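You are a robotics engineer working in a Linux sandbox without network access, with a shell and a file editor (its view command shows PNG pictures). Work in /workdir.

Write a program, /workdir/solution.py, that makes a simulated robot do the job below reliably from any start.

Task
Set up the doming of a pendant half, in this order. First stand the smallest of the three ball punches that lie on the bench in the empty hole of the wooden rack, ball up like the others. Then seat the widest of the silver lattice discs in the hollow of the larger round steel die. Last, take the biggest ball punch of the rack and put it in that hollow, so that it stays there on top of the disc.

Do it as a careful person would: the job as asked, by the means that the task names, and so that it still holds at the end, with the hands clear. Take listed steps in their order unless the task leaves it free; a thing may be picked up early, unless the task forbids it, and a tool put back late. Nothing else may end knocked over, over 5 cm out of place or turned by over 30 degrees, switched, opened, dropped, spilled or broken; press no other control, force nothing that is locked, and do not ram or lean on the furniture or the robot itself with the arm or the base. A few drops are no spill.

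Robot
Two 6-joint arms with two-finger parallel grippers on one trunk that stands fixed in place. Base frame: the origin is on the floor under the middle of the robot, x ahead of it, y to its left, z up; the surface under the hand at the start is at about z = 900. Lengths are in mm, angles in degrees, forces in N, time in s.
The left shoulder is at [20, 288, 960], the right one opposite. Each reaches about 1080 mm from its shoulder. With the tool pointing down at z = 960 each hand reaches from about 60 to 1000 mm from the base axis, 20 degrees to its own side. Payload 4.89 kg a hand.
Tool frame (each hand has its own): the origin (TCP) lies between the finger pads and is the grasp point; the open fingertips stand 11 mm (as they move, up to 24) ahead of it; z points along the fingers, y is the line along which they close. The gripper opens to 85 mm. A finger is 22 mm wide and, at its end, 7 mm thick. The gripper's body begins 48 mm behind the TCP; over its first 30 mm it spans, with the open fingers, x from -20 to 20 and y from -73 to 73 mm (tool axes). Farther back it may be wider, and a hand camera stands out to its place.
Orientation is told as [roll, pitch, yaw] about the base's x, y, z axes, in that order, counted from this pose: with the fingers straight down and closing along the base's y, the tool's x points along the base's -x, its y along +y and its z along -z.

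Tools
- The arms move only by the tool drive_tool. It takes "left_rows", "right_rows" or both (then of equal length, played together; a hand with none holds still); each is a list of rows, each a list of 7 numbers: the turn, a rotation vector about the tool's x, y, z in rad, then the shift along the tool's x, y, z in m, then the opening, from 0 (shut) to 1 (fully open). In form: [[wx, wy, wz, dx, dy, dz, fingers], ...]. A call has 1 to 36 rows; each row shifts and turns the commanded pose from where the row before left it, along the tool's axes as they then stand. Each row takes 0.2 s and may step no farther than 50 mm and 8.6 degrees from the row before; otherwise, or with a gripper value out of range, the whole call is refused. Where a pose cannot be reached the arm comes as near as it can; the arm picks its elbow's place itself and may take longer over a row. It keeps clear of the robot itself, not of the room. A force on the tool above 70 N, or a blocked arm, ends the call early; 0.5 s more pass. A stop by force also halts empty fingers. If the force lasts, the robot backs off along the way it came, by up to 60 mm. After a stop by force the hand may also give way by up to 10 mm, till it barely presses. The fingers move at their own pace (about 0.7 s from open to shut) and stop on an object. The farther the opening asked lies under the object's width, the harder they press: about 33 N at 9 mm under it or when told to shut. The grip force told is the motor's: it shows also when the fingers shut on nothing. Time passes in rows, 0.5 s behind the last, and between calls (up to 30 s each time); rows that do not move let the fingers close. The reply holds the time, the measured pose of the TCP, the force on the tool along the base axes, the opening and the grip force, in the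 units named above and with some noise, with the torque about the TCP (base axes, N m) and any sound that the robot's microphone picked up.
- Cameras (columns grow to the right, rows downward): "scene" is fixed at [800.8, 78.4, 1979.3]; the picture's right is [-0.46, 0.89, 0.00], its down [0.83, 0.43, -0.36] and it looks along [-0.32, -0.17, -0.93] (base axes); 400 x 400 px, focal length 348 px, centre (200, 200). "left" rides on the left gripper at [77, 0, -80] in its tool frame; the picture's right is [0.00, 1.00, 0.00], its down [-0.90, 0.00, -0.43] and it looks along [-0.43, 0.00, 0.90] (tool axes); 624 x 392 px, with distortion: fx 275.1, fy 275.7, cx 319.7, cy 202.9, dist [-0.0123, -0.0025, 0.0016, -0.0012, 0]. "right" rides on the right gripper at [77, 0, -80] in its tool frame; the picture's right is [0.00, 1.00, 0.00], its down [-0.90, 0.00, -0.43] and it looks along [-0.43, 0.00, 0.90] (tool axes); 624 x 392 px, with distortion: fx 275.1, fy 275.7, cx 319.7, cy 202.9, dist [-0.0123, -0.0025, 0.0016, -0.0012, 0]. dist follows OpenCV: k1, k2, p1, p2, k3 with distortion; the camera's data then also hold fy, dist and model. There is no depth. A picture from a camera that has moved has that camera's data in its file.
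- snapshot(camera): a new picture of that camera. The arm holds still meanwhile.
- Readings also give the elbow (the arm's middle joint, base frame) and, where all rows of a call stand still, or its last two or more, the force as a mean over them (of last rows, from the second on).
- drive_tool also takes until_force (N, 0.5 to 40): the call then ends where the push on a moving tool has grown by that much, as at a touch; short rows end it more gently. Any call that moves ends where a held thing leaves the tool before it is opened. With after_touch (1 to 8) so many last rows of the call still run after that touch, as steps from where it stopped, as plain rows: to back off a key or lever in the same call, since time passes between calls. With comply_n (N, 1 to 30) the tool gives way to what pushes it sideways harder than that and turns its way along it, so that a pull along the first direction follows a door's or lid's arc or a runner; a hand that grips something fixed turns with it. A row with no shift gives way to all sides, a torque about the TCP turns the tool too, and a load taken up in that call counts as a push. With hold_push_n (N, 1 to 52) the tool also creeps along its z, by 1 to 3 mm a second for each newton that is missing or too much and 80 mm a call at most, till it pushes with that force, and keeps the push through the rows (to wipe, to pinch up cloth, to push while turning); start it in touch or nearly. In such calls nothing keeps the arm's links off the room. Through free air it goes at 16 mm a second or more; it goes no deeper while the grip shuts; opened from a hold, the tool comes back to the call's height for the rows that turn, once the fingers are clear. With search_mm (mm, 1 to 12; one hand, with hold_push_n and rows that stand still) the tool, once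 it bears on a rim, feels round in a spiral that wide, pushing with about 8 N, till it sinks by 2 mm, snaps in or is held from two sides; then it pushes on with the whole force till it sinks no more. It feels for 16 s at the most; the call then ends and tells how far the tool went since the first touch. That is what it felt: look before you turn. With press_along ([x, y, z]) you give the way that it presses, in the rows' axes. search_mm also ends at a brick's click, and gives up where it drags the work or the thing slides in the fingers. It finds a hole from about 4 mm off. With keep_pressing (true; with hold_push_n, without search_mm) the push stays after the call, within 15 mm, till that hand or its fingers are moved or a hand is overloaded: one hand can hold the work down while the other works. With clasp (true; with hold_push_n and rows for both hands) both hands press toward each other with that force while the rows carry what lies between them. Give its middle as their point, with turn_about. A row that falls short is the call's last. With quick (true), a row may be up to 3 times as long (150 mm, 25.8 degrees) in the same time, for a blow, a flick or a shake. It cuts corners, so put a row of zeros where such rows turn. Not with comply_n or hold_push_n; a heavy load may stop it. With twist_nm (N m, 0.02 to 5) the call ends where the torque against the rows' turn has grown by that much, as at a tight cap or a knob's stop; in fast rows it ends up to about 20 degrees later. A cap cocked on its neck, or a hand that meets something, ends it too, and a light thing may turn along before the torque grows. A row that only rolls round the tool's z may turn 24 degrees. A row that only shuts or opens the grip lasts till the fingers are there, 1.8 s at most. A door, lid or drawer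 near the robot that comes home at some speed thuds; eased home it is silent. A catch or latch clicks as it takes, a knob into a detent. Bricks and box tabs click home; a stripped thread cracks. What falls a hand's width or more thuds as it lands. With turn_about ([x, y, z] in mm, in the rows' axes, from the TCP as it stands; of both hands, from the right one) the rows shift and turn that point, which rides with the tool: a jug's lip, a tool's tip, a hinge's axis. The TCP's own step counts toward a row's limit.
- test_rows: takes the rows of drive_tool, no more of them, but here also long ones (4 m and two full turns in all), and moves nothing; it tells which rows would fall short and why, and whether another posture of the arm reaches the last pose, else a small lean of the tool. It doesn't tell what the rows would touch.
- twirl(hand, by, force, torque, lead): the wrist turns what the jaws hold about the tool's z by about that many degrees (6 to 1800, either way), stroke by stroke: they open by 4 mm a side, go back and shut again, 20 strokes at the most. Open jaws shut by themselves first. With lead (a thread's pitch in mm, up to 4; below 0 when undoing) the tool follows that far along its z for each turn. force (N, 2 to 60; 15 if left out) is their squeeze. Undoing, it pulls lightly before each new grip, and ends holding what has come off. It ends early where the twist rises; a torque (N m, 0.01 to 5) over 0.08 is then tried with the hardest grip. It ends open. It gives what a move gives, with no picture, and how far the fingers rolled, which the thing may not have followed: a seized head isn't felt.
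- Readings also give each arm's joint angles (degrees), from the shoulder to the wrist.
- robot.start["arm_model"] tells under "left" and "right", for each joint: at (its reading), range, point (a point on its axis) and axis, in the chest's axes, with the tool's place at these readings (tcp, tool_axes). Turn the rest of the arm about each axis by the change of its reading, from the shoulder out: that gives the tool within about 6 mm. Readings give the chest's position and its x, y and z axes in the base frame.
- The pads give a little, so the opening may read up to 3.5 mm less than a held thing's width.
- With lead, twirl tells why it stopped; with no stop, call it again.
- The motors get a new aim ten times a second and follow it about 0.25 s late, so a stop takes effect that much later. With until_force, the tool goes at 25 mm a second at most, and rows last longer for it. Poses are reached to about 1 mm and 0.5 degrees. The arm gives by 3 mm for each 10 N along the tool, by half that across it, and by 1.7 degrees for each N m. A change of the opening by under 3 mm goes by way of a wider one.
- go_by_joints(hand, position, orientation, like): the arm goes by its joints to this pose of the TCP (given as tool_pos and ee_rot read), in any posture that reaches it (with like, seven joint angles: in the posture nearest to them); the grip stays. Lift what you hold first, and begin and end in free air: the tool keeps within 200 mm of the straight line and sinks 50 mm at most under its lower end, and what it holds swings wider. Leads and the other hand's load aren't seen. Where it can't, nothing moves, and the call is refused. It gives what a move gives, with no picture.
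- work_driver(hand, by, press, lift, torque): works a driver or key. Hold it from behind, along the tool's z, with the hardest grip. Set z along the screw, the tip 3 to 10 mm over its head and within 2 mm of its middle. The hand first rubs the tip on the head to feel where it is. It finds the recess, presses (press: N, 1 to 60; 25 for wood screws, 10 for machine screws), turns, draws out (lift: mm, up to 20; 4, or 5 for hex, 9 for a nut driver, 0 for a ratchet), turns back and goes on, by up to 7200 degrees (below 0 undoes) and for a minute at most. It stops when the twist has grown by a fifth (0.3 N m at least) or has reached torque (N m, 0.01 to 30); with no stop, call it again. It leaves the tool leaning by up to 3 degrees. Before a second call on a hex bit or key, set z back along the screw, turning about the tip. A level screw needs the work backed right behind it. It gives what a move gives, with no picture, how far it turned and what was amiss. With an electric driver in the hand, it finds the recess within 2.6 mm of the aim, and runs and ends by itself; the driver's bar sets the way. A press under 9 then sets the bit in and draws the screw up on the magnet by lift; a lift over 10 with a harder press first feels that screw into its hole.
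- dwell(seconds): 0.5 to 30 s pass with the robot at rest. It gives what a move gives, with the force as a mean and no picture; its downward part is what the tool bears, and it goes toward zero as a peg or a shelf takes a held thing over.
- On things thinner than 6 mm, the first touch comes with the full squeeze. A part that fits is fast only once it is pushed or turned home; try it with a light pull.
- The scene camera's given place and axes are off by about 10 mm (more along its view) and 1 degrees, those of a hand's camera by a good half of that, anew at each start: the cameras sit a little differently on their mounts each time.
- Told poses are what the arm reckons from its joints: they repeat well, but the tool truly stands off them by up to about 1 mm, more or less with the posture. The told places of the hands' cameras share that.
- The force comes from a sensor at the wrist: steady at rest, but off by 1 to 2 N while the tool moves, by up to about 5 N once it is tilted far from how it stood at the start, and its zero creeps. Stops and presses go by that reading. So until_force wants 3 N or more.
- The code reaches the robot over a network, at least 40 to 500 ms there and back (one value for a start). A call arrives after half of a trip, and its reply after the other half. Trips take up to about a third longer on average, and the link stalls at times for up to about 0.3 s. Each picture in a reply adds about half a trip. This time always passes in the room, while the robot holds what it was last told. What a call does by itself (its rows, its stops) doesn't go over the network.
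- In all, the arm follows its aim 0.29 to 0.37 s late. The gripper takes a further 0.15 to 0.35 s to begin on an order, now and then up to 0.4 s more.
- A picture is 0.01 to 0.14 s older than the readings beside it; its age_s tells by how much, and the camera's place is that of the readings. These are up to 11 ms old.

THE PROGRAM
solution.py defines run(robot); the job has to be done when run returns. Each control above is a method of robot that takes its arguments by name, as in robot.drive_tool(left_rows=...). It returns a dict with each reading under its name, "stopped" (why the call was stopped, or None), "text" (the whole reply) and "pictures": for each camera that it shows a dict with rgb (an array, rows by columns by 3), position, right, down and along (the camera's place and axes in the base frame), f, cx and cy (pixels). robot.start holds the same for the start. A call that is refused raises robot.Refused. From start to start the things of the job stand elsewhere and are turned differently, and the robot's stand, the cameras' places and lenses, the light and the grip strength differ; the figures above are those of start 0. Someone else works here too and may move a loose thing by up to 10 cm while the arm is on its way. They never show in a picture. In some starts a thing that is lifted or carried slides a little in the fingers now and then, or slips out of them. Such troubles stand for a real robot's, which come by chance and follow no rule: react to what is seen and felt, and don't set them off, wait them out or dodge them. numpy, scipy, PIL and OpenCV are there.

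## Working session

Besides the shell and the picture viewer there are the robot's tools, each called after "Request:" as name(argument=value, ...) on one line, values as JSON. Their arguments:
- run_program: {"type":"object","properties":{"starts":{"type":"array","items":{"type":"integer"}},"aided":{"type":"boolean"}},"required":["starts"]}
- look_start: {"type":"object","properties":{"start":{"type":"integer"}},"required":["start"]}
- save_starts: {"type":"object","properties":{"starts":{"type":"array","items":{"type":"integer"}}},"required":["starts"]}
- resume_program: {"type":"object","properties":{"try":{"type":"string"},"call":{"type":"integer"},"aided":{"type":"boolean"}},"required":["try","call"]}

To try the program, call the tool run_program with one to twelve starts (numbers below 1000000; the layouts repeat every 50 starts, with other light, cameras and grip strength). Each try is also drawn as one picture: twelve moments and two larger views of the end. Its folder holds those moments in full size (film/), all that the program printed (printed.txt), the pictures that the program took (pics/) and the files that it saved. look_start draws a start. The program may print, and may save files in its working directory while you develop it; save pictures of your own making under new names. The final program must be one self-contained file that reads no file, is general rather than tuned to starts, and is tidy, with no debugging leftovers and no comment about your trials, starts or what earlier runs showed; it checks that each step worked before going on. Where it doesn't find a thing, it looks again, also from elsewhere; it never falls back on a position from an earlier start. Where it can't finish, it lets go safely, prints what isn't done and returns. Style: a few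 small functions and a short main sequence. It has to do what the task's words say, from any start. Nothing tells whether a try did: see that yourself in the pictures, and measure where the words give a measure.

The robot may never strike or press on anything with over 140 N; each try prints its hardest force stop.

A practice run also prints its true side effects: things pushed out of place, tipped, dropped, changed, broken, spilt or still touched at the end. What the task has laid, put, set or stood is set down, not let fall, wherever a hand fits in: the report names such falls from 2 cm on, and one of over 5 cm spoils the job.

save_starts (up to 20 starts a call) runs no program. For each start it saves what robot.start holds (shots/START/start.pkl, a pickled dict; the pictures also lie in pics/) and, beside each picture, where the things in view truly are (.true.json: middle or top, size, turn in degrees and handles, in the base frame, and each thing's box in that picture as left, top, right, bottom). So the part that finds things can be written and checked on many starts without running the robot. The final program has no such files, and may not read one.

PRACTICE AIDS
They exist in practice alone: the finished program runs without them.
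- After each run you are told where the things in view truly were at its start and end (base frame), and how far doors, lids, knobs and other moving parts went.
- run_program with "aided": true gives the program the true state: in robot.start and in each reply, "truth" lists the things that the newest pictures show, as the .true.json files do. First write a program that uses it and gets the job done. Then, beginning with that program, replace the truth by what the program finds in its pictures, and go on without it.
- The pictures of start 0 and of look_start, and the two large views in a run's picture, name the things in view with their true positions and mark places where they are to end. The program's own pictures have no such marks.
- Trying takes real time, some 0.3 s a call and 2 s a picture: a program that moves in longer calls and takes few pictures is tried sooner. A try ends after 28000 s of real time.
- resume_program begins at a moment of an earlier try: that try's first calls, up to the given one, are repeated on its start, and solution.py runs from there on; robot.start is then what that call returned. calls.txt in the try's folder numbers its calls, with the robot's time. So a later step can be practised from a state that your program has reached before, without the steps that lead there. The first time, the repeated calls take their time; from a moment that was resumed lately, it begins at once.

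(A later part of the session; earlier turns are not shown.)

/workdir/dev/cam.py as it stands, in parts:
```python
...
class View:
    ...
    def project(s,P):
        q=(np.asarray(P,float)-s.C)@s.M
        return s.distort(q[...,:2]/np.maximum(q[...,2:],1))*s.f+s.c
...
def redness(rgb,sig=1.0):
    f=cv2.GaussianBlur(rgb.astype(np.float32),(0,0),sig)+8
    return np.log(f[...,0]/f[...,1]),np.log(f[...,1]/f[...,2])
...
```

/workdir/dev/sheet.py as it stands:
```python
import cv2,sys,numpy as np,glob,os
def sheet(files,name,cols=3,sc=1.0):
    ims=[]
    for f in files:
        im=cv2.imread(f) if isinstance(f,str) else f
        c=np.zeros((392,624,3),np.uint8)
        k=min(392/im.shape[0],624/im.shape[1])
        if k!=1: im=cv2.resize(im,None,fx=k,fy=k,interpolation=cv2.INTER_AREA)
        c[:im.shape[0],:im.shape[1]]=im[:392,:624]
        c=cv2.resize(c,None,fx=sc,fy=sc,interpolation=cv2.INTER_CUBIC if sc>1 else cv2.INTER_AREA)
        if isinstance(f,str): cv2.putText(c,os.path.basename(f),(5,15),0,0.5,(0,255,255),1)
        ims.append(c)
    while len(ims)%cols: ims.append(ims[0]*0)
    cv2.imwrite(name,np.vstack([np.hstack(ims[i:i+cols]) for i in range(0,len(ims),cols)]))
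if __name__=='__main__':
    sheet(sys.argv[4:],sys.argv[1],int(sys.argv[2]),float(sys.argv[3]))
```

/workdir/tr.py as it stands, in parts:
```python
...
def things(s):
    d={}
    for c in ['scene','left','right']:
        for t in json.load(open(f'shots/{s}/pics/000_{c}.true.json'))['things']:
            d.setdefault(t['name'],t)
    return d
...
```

View /workdir/pics/a.png

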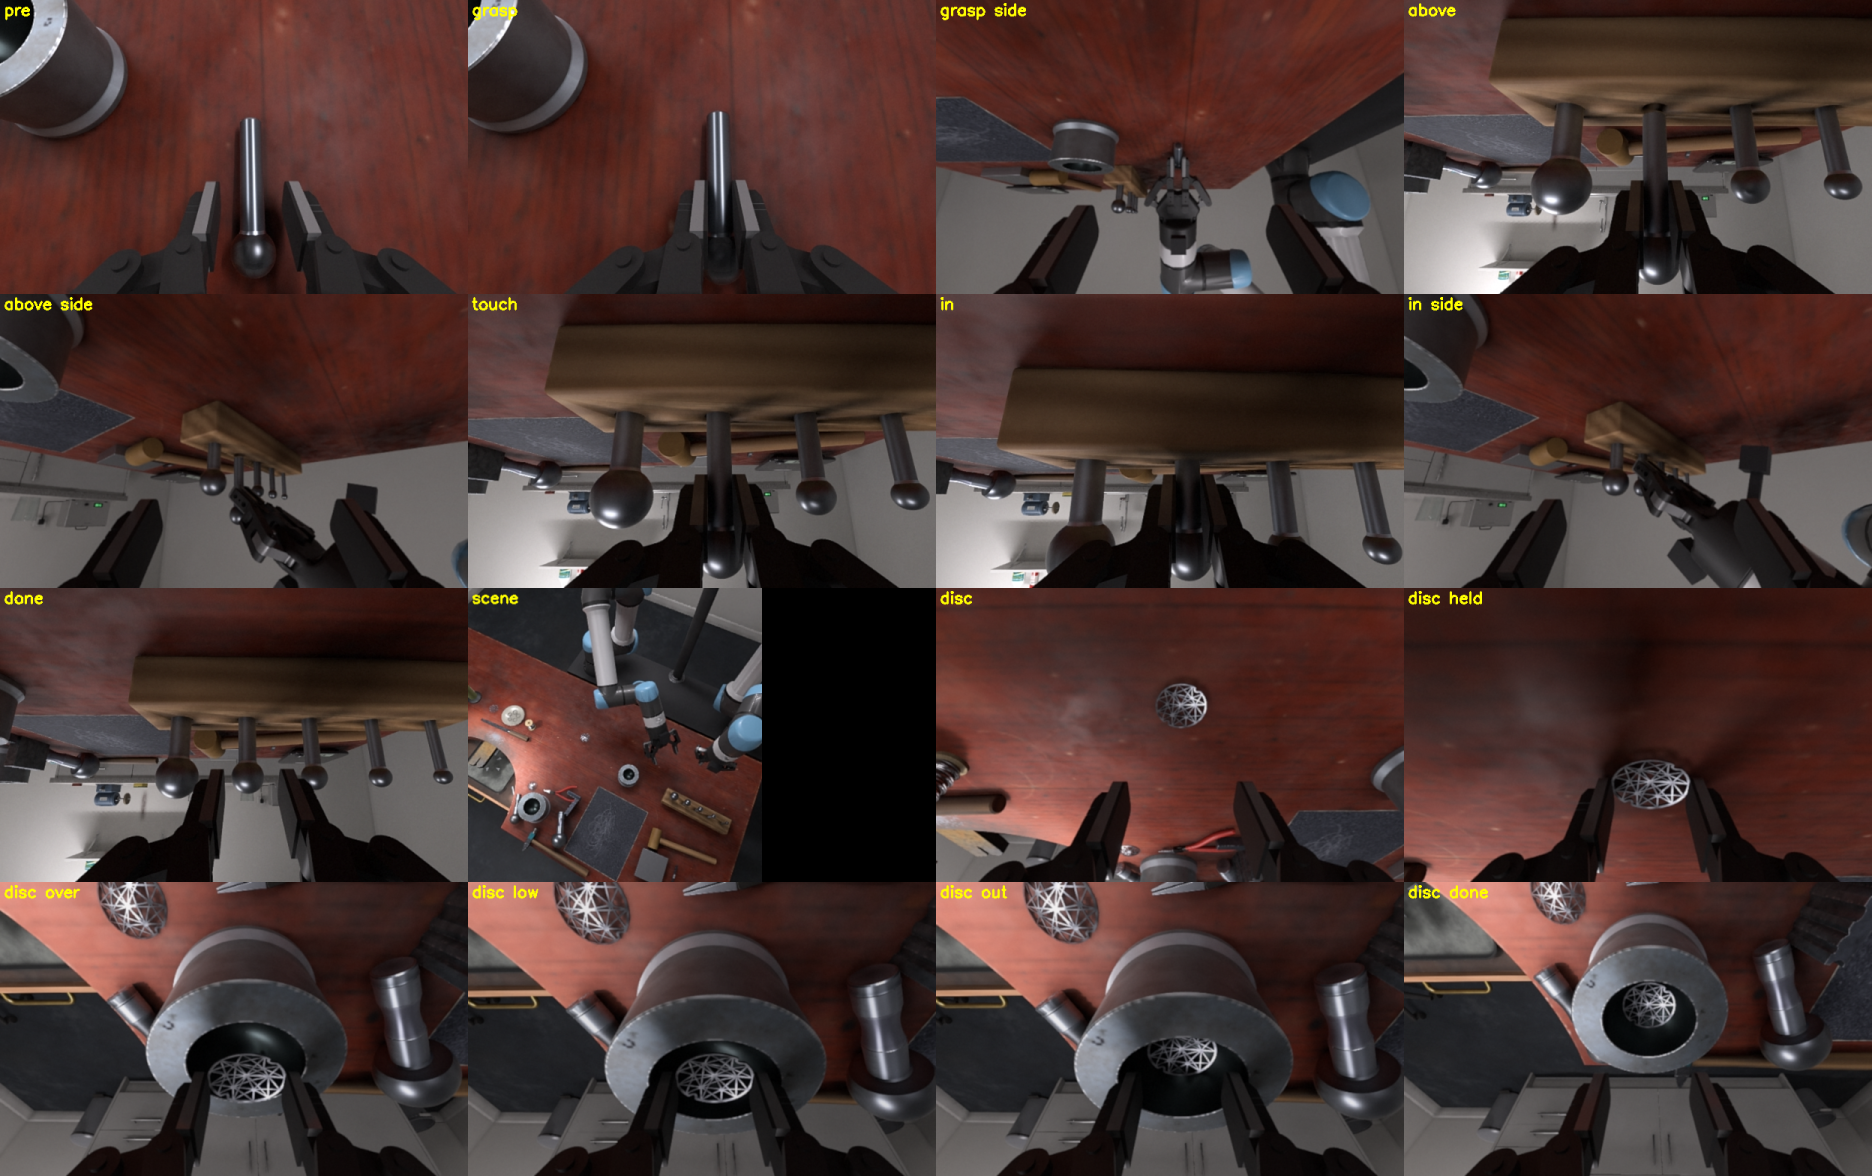

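View /workdir/pics/b.png

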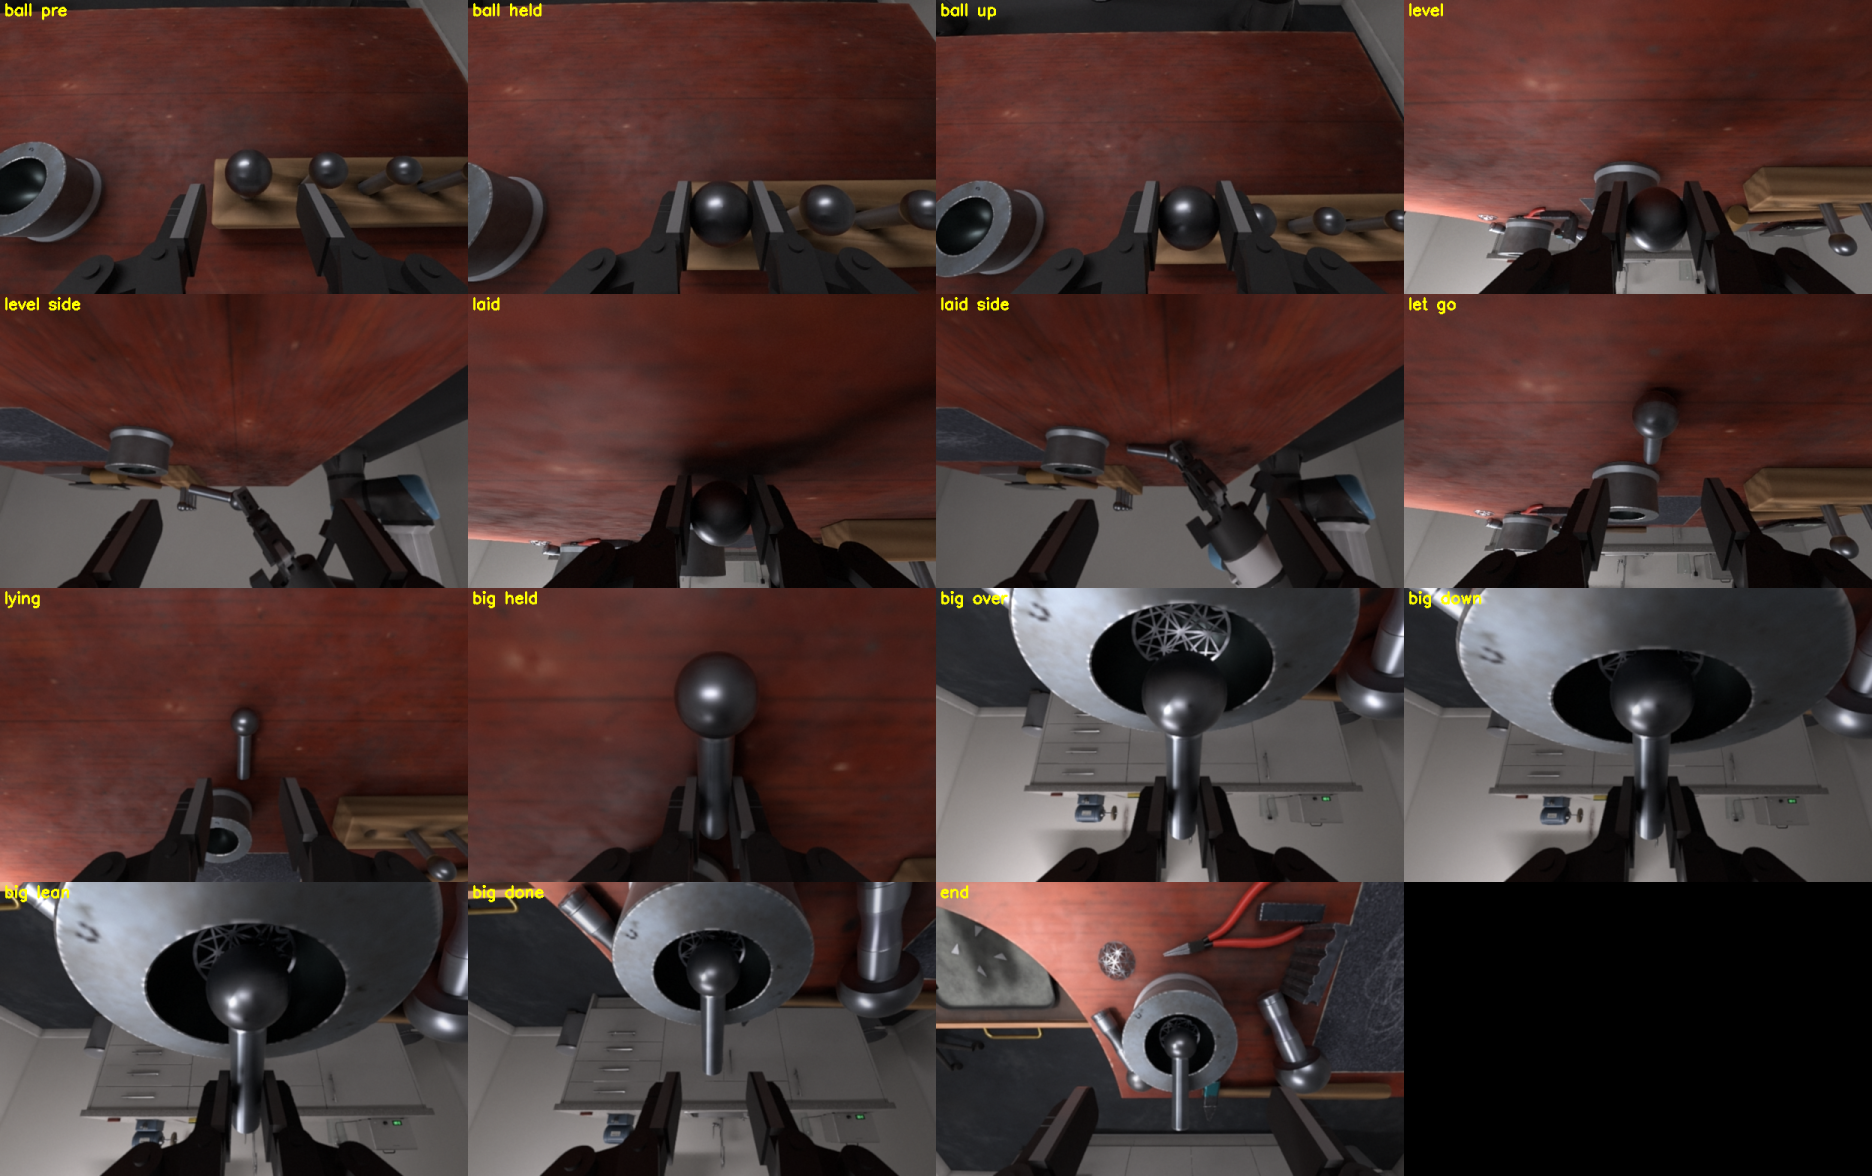

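```bash
cd /workdir; cat > t6.py <<'E'
import pickle,sys
sys.path.insert(0,'dev')
from cam import *; from tr import things
np.set_printoptions(suppress=True,linewidth=150,precision=2)
rows=[];ims=[]
for s in range(50):
    st=pickle.load(open(f'shots/{s}/start.pkl','rb')); T=things(s)
    org=np.array(T['small ball punch']['centre'])+[130,220,-10]
    for c in('left','right'):
        v=View(st['pictures'][c]); a,b=redness(v.rgb,1.5)
        m=a>0.35
        out=[np.median(a[m]),np.median(b[m]),np.median(v.rgb[m][:,0])]
        for P in (org+[20,-80,40],org+[0,-333,52]):
            px=v.project(P).astype(int)
            out+= [a[px[1],px[0]],b[px[1],px[0]]] if 0<px[0]<624 and 0<px[1]<392 else [np.nan]*2
        g=v.rgb[40:100,250:380].astype(np.float32); out.append(np.std((g-cv2.GaussianBlur(g,(0,0),1.5))))
        rows.append(out)
        if s<6:
            ims.append(cv2.applyColorMap(np.clip((a+0.2)*200,0,255).astype(np.uint8),cv2.COLORMAP_JET))
rows=np.array(rows)
print(np.nanpercentile(rows,[0,5,25,50,75,95,100],axis=0))
print(np.argsort(-rows[:,-1])[:8]/2, np.argsort(rows[:,0])[:8]/2,np.argsort(rows[:,2])[:8]/2)
from sheet import sheet
sheet(ims,'pics/a.png',4,0.75)
E
python3 t6.py
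```

```text
[[  0.51   0.03  70.    -0.02  -0.06  -0.14  -0.15   0.91]
 [  0.55   0.06  80.95   0.02  -0.03  -0.1   -0.12   1.07]
 [  0.6    0.1   93.     0.15   0.07  -0.05  -0.08   1.41]
 [  0.61   0.13 100.     0.23   0.19  -0.03  -0.05   1.67]
 [  0.63   0.15 105.     0.27   0.23   0.01  -0.04   2.32]
 [  0.66   0.17 119.     0.37   0.29   0.15   0.     6.89]
 [  0.7    0.23 135.     0.56   0.33   0.46   0.1   10.83]]
[19. 23. 25. 20. 26. 30. 39. 27.] [ 1.5 17.5  6.5 28.   2.  12.  25.5 13. ] [26.5 14.5 26.  29.5 33.5 35.5 17.5  5. ]
```

View /workdir/pics/a.png

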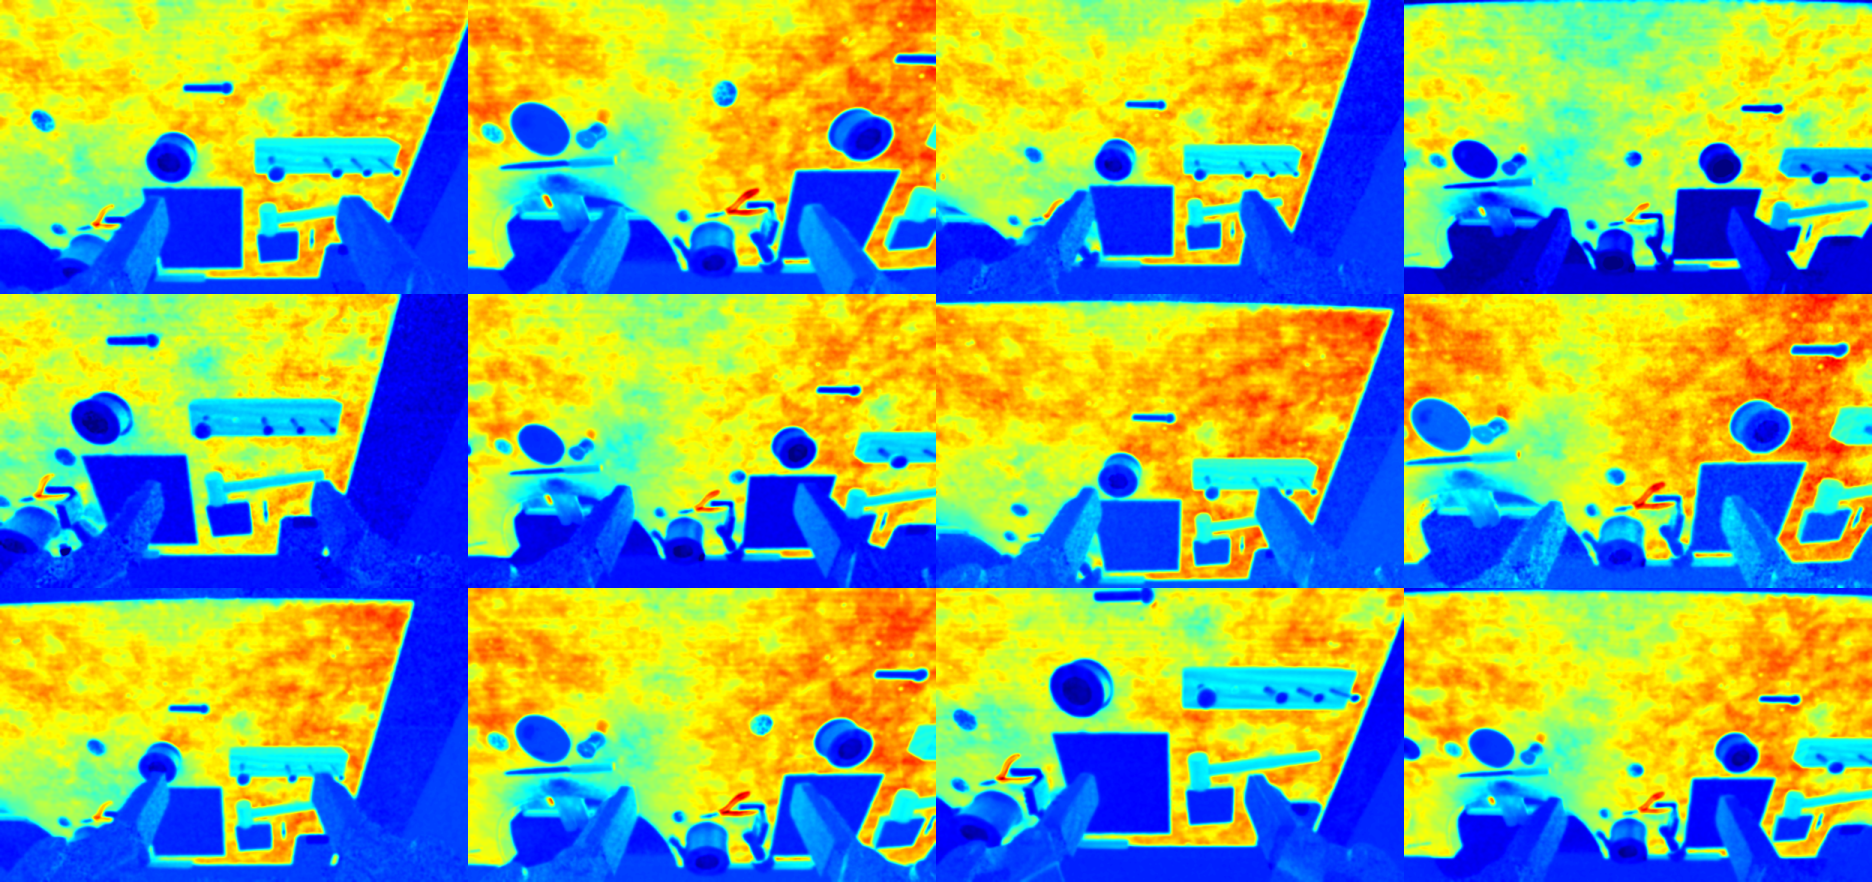

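```bash
cd /workdir; ls; ls dev runs; cat dev/base.py; cat dev/cam.py; cat dev/kin.py
```

```text
dev
pics
runs
shots
solution.py
start0
t1.py
t2.py
t3.py
t4.py
t5.py
t6.py
tr.py
dev:
base.py
cam.py
kin.py
logsheet.py
sheet.py

runs:
002_start1
005_start0
006_start1
006_start11
007_start11
008_start0
import numpy as np, cv2, pickle, os, time
from scipy.spatial.transform import Rotation as Rot
DOWN = np.diag([-1.0, 1.0, -1.0])
def unit(v):
    v=np.asarray(v,float); return v/np.linalg.norm(v)
def ori(roll=0,pitch=0,yaw=0):
    return Rot.from_euler('xyz',[roll,pitch,yaw],degrees=True).as_matrix()@DOWN
class Arm:
    def __init__(s,robot,side):
        s.robot,s.side=robot,side; s.r=robot.start; s.open=1.0
    @property
    def p(s): return np.array(s.r[s.side+'_tool_pos'],float)
    @property
    def R(s): return ori(*s.r[s.side+'_ee_rot'])
    def rows(s,p,R,step=40,turn=7.5,op=None,p0=None,R0=None):
        p0=s.p if p0 is None else p0; R0=s.R if R0 is None else R0
        w=Rot.from_matrix(R0.T@R).as_rotvec()
        n=max(1,int(np.ceil(max(np.linalg.norm(p-p0)/step,np.degrees(np.linalg.norm(w))/turn))))
        out=[]
        for i in range(n):
            Ri=R0@Rot.from_rotvec(w*i/n).as_matrix()
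            out.append([*map(float,w/n),*map(float,Ri.T@(p-p0)/n/1000),float(s.open if op is None else op)])
        return out
    def drive(s,rows,**k):
        for i in range(0,len(rows),36):
            s.r=s.robot.drive_tool(**{s.side+'_rows':rows[i:i+36]},**k)
            if s.r['stopped']: break
        return s.r
    def move(s,p,R=None,step=40,turn=7.5,op=None,**k):
        R=s.R if R is None else R; p=np.array(p,float)
        if op is not None: s.open=op
        s.drive(s.rows(p,R,step,turn),**k)
        print(s.side,'move',p.round(1),'err',(s.p-p).round(1),round(float(np.degrees(Rot.from_matrix(s.R.T@R).magnitude())),2),'stop',s.r['stopped'],'F',s.r[s.side+'_force'],'w',s.r[s.side+'_width'],'q',s.r[s.side+'_joint angles'],'t',s.r['time'],list(s.r.get('pictures',{})))
        return s.r
    def grip(s,mm):
        s.open=float(np.clip(mm/85,0,1)); s.drive([[0,0,0,0,0,0,s.open]])
        print(s.side,'grip',mm,s.r[s.side+'_width'],s.r[s.side+'_grip_force'],s.r[s.side+'_force'],s.r['stopped'])
        return s.r
def truth(r):
    t=r.get('truth')
    if isinstance(t,dict): t=t.get('things',t)
    return {x['name']:x for x in t}
CAM=np.array([77.,0,-80]); ALONG=unit([-0.43,0,0.9028])
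class Log:
    def __init__(s,robot): s.robot=robot; s.items=[]
    def snap(s,a,tag,cam=None):
        r=s.robot.dwell(seconds=0.6); a.r=r
        q=s.robot.snapshot(camera=cam or a.side)
        s.items.append(dict(tag=tag,side=cam or a.side,pic=q['pictures'][cam or a.side],r={k:v for k,v in r.items() if k not in('pictures',)},truth=q.get('truth')))
        pickle.dump(s.items,open('log.pkl','wb'))
        return q
    def look(s,a,P,dist,R,tag):
        a.move(np.array(P,float)-dist*R@ALONG-R@CAM,R); return s.snap(a,tag)
def aim(az,tilt,spin=0): return ori(0,-tilt,az)@Rot.from_euler('z',spin,degrees=True).as_matrix()
def touch(a,dz,step=0.6,f=3):
    a.move(a.p+[0,0,-dz],step=step,until_force=f)
    r=a.robot.dwell(seconds=0.6); a.r=r
    print('   touched',a.p,r[a.side+'_force'],r[a.side+'_width'])
UP=np.array([0,0,1.])
def tipf(w): return 11+np.sqrt(57.15**2-(w/2-5.5)**2)-43.5
def hv(az): return np.array([np.cos(np.radians(az)),np.sin(np.radians(az)),0])
def show(r,*names):
    T=truth(r)
    for n in names:
        if n in T: print('   TRUTH',n,T[n]['centre'],T[n]['yaw'],T[n]['tilt'],T[n]['foot_top_z'])
def corner_pose(R,P,w,gap):
    # TCP such that the middle of the fingers' end is over P and the lowest corner is gap above the bench
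    end=np.array([P[0],P[1],900+gap+11*abs(R[2,0])])
    return end-tipf(w)*R[:,2]
import numpy as np, cv2
from scipy.spatial.transform import Rotation as Rot
from scipy.optimize import least_squares
class View:
    def __init__(s,pic,mount=np.zeros(6)):
        s.pic=pic; s.rgb=pic['rgb']
        M=np.column_stack([pic['right'],pic['down'],pic['along']])
        M=Rot.from_matrix(M).as_matrix()
        s.C=np.asarray(pic['position'],float)+M@mount[3:6]
        s.M=M@Rot.from_rotvec(np.radians(mount[:3])).as_matrix()
        s.f=np.array([pic['f'],pic.get('fy',pic['f'])]); s.c=np.array([pic['cx'],pic['cy']])-0.5
        s.dist=np.asarray(pic.get('dist',np.zeros(5)),float)
    def distort(s,n):
        k1,k2,p1,p2,k3=s.dist; x,y=n[...,0],n[...,1]; r=np.minimum(x*x+y*y,4)
        g=1+r*(k1+r*(k2+r*k3))
        return np.stack([x*g+2*p1*x*y+p2*(r+2*x*x),y*g+p1*(r+2*y*y)+2*p2*x*y],-1)
    def project(s,P):
        q=(np.asarray(P,float)-s.C)@s.M
        return s.distort(q[...,:2]/np.maximum(q[...,2:],1))*s.f+s.c
    def ray(s,px):
        d=(np.asarray(px,float)-s.c)/s.f; n=d.copy()
        for _ in range(4): n=n+d-s.distort(n)
        return np.concatenate([n,np.ones_like(n[...,:1])],-1)@s.M.T
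    def hit(s,px,z):
        d=s.ray(px); return s.C+d*((z-s.C[2])/d[...,2:])
    def sample(s,img,P,border=0):
        px=s.project(P).astype(np.float32)
        return cv2.remap(img,px[...,0],px[...,1],cv2.INTER_LINEAR,borderValue=border)
def grid(c,half,res,z):
    a=np.arange(-half,half+res/2,res)
    X,Y=np.meshgrid(c[0]+a,c[1]+a,indexing='ij')
    return np.dstack([X,Y,np.full_like(X,z)])
def redness(rgb,sig=1.0):
    f=cv2.GaussianBlur(rgb.astype(np.float32),(0,0),sig)+8
    return np.log(f[...,0]/f[...,1]),np.log(f[...,1]/f[...,2])
def grain(v,G):
    a,b=redness(v.rgb,1.5)
    wood=((a>0.3)&(b<0.6*a)).astype(np.float32)
    m=cv2.erode((v.sample(wood,G)>0.99).astype(np.uint8),np.ones((7,7))).astype(np.float32)
    g=v.sample(np.log(v.rgb.astype(np.float32).sum(2)+20),G)
    bl=lambda x,s:cv2.GaussianBlur(x*m,(0,0),s)/(cv2.GaussianBlur(m,(0,0),s)+1e-3)
    return np.clip(bl(g,1.0)-bl(g,4),-.08,.08)*m,m
def matches(va,vb,ga,gb,G,reach,h=20):
    out=[]
    for i in range(h+reach,G.shape[0]-h-reach,h):
        for j in range(h+reach,G.shape[1]-h-reach,h):
            win=np.s_[i-h:i+h+1,j-h:j+h+1]
            if min(ga[1][win].mean(),gb[1][win].mean())<0.9: continue
            sc=cv2.matchTemplate(gb[0][i-h-reach:i+h+reach+1,j-h-reach:j+h+reach+1],ga[0][win],cv2.TM_CCOEFF_NORMED)
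            a,b=np.unravel_index(sc.argmax(),sc.shape)
            if sc[a,b]<0.5 or min(a,b)<1 or max(a,b)>=2*reach: continue
            q=sc[a-1:a+2,b-1:b+2].astype(float)
            g=np.array([q[2,1]-q[0,1],q[1,2]-q[1,0]])/2
            xy=(q[2,2]+q[0,0]-q[0,2]-q[2,0])/4
            H=-np.array([[q[2,1]+q[0,1]-2*q[1,1],xy],[xy,q[1,2]+q[1,0]-2*q[1,1]]])
            if np.linalg.eigvalsh(H)[0]<0.004: continue
            d=np.array([a,b])-reach+np.linalg.solve(H,g)
            out.append((va.project(G[i,j]),vb.project(G[i,j]+[*d,0])))
    return np.array(out).reshape(-1,2,2)
def calibrate(pics,centre,z0=900.,verbose=False,fixz=False):
    x=np.zeros(7); x[6]=z0
    for reach in (16,4,3):
        V=[View(p,x) for p in pics]; G=grid(centre,200,1.0,x[6]); g=[grain(v,G) for v in V]
        pairs=[(i,j,matches(V[i],V[j],g[i],g[j],G,reach)) for i in range(len(V)) for j in range(i)]
        def res(y,prior=True):
            W=[View(p,y) for p in pics]
            r=[(W[i].hit(m[:,0],y[6])-W[j].hit(m[:,1],y[6]))[:,:2].ravel() for i,j,m in pairs]
            return np.concatenate(r+[y[:3]*0.3,y[3:6]*0.03,[(y[6]-z0)*(100 if fixz else 0.01)]])
        x=least_squares(res,x,loss='soft_l1',f_scale=0.5).x
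        x=least_squares(res,x,loss='cauchy',f_scale=0.5).x
        r=res(x)
        if verbose: print(reach,x.round(2),sum(len(m) for _,_,m in pairs),np.median(abs(r)).round(3),(abs(r)<1).mean().round(2))
    return x
import numpy as np
from scipy.spatial.transform import Rotation as Rot
class Kin:
    def __init__(s,start,side):
        m=start['arm_model'][side]; k=[i for i,a in enumerate(m['axis']) if np.any(a)]
        s.k=k; c=np.array(start['chest position'])
        s.at=np.array(m['at'])[k]; s.rng=np.array(m['range'])[k]
        s.pt=np.array(m['point'])[k]+c; s.ax=np.array(m['axis'])[k]; s.ax/=np.linalg.norm(s.ax,axis=1)[:,None]
        s.tcp=np.array(m['tcp'])+c; s.R=np.array(m['tool_axes']).T
    def fk(s,q):
        R=np.eye(3); t=np.zeros(3); pts=[];axs=[]
        for a,p,d in zip(s.ax,s.pt,np.radians(q-s.at)):
            pts.append(R@p+t); axs.append(R@a)
            Q=Rot.from_rotvec(a*d).as_matrix()
            t=R@(p-Q@p)+t; R=R@Q
        return R@s.tcp+t,R@s.R,np.array(pts),np.array(axs)
    def ik(s,p,R,q):
        q=np.array(q,float)
        for _ in range(60):
            pp,RR,pts,axs=s.fk(q)
            e=np.r_[(p-pp)/300,Rot.from_matrix(R@RR.T).as_rotvec()]
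            if np.linalg.norm(e)<1e-3: return q
            J=np.vstack([np.cross(axs,pp-pts).T/300,axs.T])
            d=J.T@np.linalg.solve(J@J.T+1e-3*np.eye(6),e)
            q+=np.degrees(d)*min(1,0.3/np.abs(d).max())
        return None
```

```bash
cd /workdir; sed -n '/^def run/,$p' runs/008_start0/solution.py; cat tr.py; cat dev/sheet.py dev/logsheet.py; cat shots/0/pics/*scene*.true.json | head -c 5000
```

```text
def run(robot):
    L,a=Arm(robot,'left'),Arm(robot,'right')
    g=Log(robot); T=truth(robot.start)
    c=np.array(T['small ball punch']['centre']); hole=np.array(T['second rack hole']['top'])+[0,0,32]
    # step 1
    yaw=-90; tl=np.radians(3.9); t=hv(yaw)*np.cos(tl)-UP*np.sin(tl)   # toward the tail
    ball=c-32.5*t; ball[2]=912.5; tail=ball+77.5*t
    R=aim(yaw,36,180)
    P=ball+30*t
    p=corner_pose(R,P+2*hv(yaw),15,1.0)
    a.move(c+[0,-250,120],aim(90,45,0))
    L.move(p+[0,0,120],R,op=34/85); L.move(p+[0,0,10]); g.snap(L,'pre'); L.move(p,step=2,until_force=4)
    L.grip(0); g.snap(L,'grasp'); g.snap(L,'grasp side','right')
    tl_tool=L.R.T@(tail-L.p); t_tool=L.R.T@t; print('in tool',tl_tool,t_tool)
    L.move(L.p+[0,0,100],step=20)
    al=np.degrees(np.arctan2(t_tool[0],t_tool[2])); print('alpha',al)
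    R=aim(0,abs(al)); print(R@t_tool)
    L.move(hole+[-100,-40,80]-R@tl_tool,R)
    L.move(hole+[0,0,70]-R@tl_tool,R)
    L.move(hole+[0,0,5]-R@tl_tool,R,step=15); L.move(hole+[0,0,5]-R@tl_tool,R)
    a.move(hole+[-110,-150,90],aim(55,45,0))
    show(g.snap(L,'above'),'small ball punch'); g.snap(L,'above side','right')
    L.move(hole+[0,0,-6]-R@tl_tool,R,step=0.8,until_force=4); show(g.snap(L,'touch'),'small ball punch','punch rack')
    r=robot.drive_tool(left_rows=[[0,0,0,0,0,0,0]]*10,hold_push_n=8,search_mm=4,press_along=list(map(float,t_tool))); L.r=r
    print(r['text'])
    show(g.snap(L,'in'),'small ball punch','punch rack'); g.snap(L,'in side','right')
    print('depth',hole-(L.p+L.R@tl_tool))
    L.move(L.p+[0,0,-(L.p+L.R@tl_tool)[2]+905],step=1.5,until_force=5); print('depth',hole-(L.p+L.R@tl_tool))
    L.grip(30); L.move(L.p-60*L.R[:,2],step=15); show(g.snap(L,'done'),'small ball punch','punch rack')
    L.move([450,250,1150],ori())
    # step 2
    D=np.array(truth(g.snap(a,'scene','scene'))['part-formed pendant half']['centre']); die=np.array(T['large doming die']['centre'])+[0,0,37]
    a.move([480,-100,1150],ori())
    R=aim(0,15)
    a.move(D+[0,0,100],R,op=56/85); D=np.array(truth(g.snap(a,'disc'))['part-formed pendant half']['centre'])
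    p=corner_pose(R,D+[5,0,0],41,0.8)
    a.move(p+[0,0,10]); a.move(p,step=2,until_force=4); a.grip(33); g.snap(a,'disc held')
    d_tool=a.R.T@(D-a.p); print(d_tool)
    a.move(a.p+[0,0,110],step=20); a.move(die+[0,0,25]-R@d_tool); a.move(die+[0,0,5]-R@d_tool,step=10); show(g.snap(a,'disc over'),'part-formed pendant half')
    a.move(die+[0,0,-30]-R@d_tool,step=0.8,until_force=3); show(g.snap(a,'disc low'),'part-formed pendant half')
    a.move(a.p+[0,0,1.5]); a.grip(44); show(g.snap(a,'disc out'),'part-formed pendant half'); a.move(a.p+[0,0,50],step=10); show(g.snap(a,'disc done'),'part-formed pendant half')
    a.move([450,-250,1150],ori(),op=1)
    # step 3
    B=np.array(T['medium ball punch']['centre'])+[0,0,31]
    R=aim(180,50,180); off=tipf(32)-12
    p=B-off*R[:,2]
    L.move(p+[0,0,100],R,op=50/85); L.move(p-40*R[:,2]); g.snap(L,'ball pre'); L.move(p,step=5,until_force=5); L.grip(0); g.snap(L,'ball held')
    b_tool=L.R.T@(B-L.p)
    L.move(L.p+[0,0,50],step=5,until_force=10); show(g.snap(L,'ball up'),'medium ball punch','punch rack')
    Q=c+[-20,-50,0]
    L.move(np.array([Q[0],Q[1],B[2]+50])-R@b_tool)
    a.move(Q+[0,-220,110],aim(90,45,0))
    R=aim(0,34); L.move(np.array([Q[0],Q[1],B[2]])-R@b_tool,R,turn=4); show(g.snap(L,'level'),'medium ball punch'); g.snap(L,'level side','right')
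    L.move(np.array([Q[0],Q[1],925])-R@b_tool,R,step=10,until_force=4); L.move(np.array([Q[0],Q[1],912])-R@b_tool,R,step=1,until_force=4); show(g.snap(L,'laid'),'medium ball punch'); g.snap(L,'laid side','right')
    L.grip(50); L.move(L.p+[0,0,60],step=15); show(g.snap(L,'let go'),'medium ball punch'); L.move([450,300,1150],ori())
    robot.dwell(seconds=5)
    a.move(Q+[0,0,150],ori(),op=36/85); r=g.snap(a,'lying'); show(r,'medium ball punch')
    m=truth(r)['medium ball punch']; yaw=0; tl=np.radians(m['tilt']-90); t=hv(yaw)*np.cos(tl)-UP*np.sin(tl)
    ball=np.array(m['centre'])-31*t; ball[2]=916
    R=aim(yaw,0); p=corner_pose(R,ball+55*t,16,2)
    a.move(p+[0,0,30],R); a.move(p,step=3,until_force=4); a.grip(0); g.snap(a,'big held')
    b_tool=a.R.T@(ball-a.p); t_tool=a.R.T@t; print(b_tool,t_tool)
    a.move(a.p+[0,0,120],step=20)
    R=aim(0,45)
    a.move(die+[0,0,50]-R@b_tool,R,turn=4); a.move(die+[0,0,5]-R@b_tool,R,step=10); show(g.snap(a,'big over'),'medium ball punch')
    a.move(die+[0,0,-20]-R@b_tool,R,step=0.8,until_force=3); show(g.snap(a,'big down'),'medium ball punch','part-formed pendant half')
    bb=a.p+a.R@b_tool; print('ball at',bb-die)
    R=aim(0,38); a.move(bb-R@b_tool,R,turn=0.5,until_force=3); show(g.snap(a,'big lean'),'medium ball punch','part-formed pendant half')
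    a.grip(36); a.move(a.p-50*a.R[:,2],step=10); show(g.snap(a,'big done'),'medium ball punch','part-formed pendant half')
    a.move(die+[-20,0,100],ori(),op=1); robot.dwell(seconds=5); show(g.snap(a,'end'),'medium ball punch','part-formed pendant half')
import json,pickle,sys
def things(s):
    d={}
    for c in ['scene','left','right']:
        for t in json.load(open(f'shots/{s}/pics/000_{c}.true.json'))['things']:
            d.setdefault(t['name'],t)
    return d
if __name__=='__main__':
    for s in range(int(sys.argv[1]),int(sys.argv[2])):
        print('==',s)
        for n,t in things(s).items():
            print('  ',n,t.get('centre',t.get('top')),t.get('size'),t.get('yaw'),t.get('tilt'),t.get('foot_top_z'))
import cv2,sys,numpy as np,glob,os
def sheet(files,name,cols=3,sc=1.0):
    ims=[]
    for f in files:
        im=cv2.imread(f) if isinstance(f,str) else f
        c=np.zeros((392,624,3),np.uint8)
        k=min(392/im.shape[0],624/im.shape[1])
        if k!=1: im=cv2.resize(im,None,fx=k,fy=k,interpolation=cv2.INTER_AREA)
        c[:im.shape[0],:im.shape[1]]=im[:392,:624]
        c=cv2.resize(c,None,fx=sc,fy=sc,interpolation=cv2.INTER_CUBIC if sc>1 else cv2.INTER_AREA)
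        if isinstance(f,str): cv2.putText(c,os.path.basename(f),(5,15),0,0.5,(0,255,255),1)
        ims.append(c)
    while len(ims)%cols: ims.append(ims[0]*0)
    cv2.imwrite(name,np.vstack([np.hstack(ims[i:i+cols]) for i in range(0,len(ims),cols)]))
if __name__=='__main__':
    sheet(sys.argv[4:],sys.argv[1],int(sys.argv[2]),float(sys.argv[3]))
import pickle,sys,numpy as np,cv2
sys.path.insert(0,'/workdir/dev')
from sheet import sheet
L=pickle.load(open(sys.argv[1]+'/log.pkl','rb'))
ims=[]
for x in L[int(sys.argv[3]):int(sys.argv[4])]:
    im=x['pic']['rgb'][...,::-1].copy(); cv2.putText(im,x['tag'],(5,20),0,0.7,(0,255,255),2); ims.append(im)
sheet(ims,sys.argv[2],4,0.75)
{"time_s": 0.0, "things": [{"name": "small ball punch", "centre": [430.0, 100.0, 910.0], "size": [25.0, 25.0, 90.0], "yaw": -90.0, "tilt": 94, "foot_top_z": [895.0, 926.0], "box": [245, 225, 272, 241]}, {"name": "second rack hole", "top": [560.0, 268.0, 908.0], "size": [16.0, 16.0], "yaw": -90.0}, {"name": "part-formed pendant half", "centre": [490.0, -232.0, 902.0], "size": [41.0, 41.0, 5.0], "yaw": 83.0, "tilt": 0, "foot_top_z": [900.0, 905.0], "box": [153, 198, 166, 209]}, {"name": "large doming die hollow", "top": [850.0, -250.0, 943.0], "size": [47.0, 47.0], "yaw": -90.0}, {"name": "medium ball punch", "centre": [560.0, 216.0, 955.0], "size": [32.0, 32.0, 94.0], "yaw": -90.0, "tilt": 180, "foot_top_z": [908.0, 1002.0], "box": [275, 277, 287, 289]}, {"name": "large doming die", "centre": [850.0, -250.0, 937.0], "size": [111.0, 111.0, 74.0], "yaw": -90.0, "tilt": 0, "foot_top_z": [900.0, 974.0], "box": [68, 278, 113, 320]}, {"name": "smaller ball punch", "centre": [560.0, 320.0, 952.0], "size": [20.0, 20.0, 88.0], "yaw": -90.0, "tilt": 180, "foot_top_z": [908.0, 996.0], "box": [309, 297, 320, 305]},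 {"name": "medium doming die", "centre": [560.0, 20.0, 926.0], "size": [87.0, 87.0, 52.0], "yaw": -90.0, "tilt": 0, "foot_top_z": [900.0, 952.0], "box": [204, 240, 232, 271]}, {"name": "slim ball punch", "centre": [560.0, 372.0, 951.0], "size": [16.0, 16.0, 86.0], "yaw": -90.0, "tilt": 180, "foot_top_z": [908.0, 994.0], "box": [326, 307, 337, 313]}, {"name": "punch rack", "centre": [560.0, 320.0, 920.0], "size": [270.0, 60.0, 40.0], "yaw": -90.0, "tilt": 0, "foot_top_z": [900.0, 940.0], "box": [262, 272, 359, 335]}, {"name": "binding wire spool", "centre": [560.0, -475.0, 925.0], "size": [33.0, 33.0, 50.0], "yaw": -90.0, "tilt": 0, "foot_top_z": [900.0, 950.0], "box": [78, 179, 92, 194]}, {"name": "smallest ball punch", "centre": [560.0, 424.0, 950.0], "size": [12.0, 12.0, 84.0], "yaw": -90.0, "tilt": 180, "foot_top_z": [908.0, 992.0], "box": [344, 317, 355, 321]}, {"name": "chain-nose pliers handle", "centre": [736.0, -195.0, 904.0], "moves": "turns", "axis": [0.0, 0.0, 1.0], "pivot": [767.0, -232.0, 905.0], "now": 0.0, "shut_open": [0.0, 28.0], "box": [103, 269, 149, 279]}, {"name": "blued steel bar", "centre": [736.0, -142.0, 907.0], "size": [62.0, 15.0, 15.0], "yaw": 89.0, "tilt": 0, "foot_top_z": [900.0, 915.0], "box": [134, 276, 154, 290]}, {"name": "chain-nose pliers", "centre": [764.0, -196.0, 905.0], "size": [142.0, 24.0, 9.0], "yaw": -76.0, "tilt": 0, "foot_top_z": [900.0, 909.0], "box": [105, 275, 145, 291]}, {"name": "hand file", "centre": [630.0, -575.0, 911.0], "size": [250.0, 22.0, 22.0], "yaw": -86.0, "tilt": 0, "foot_top_z": [900.0, 922.0], "box": [17, 177, 84, 210]}]}
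```

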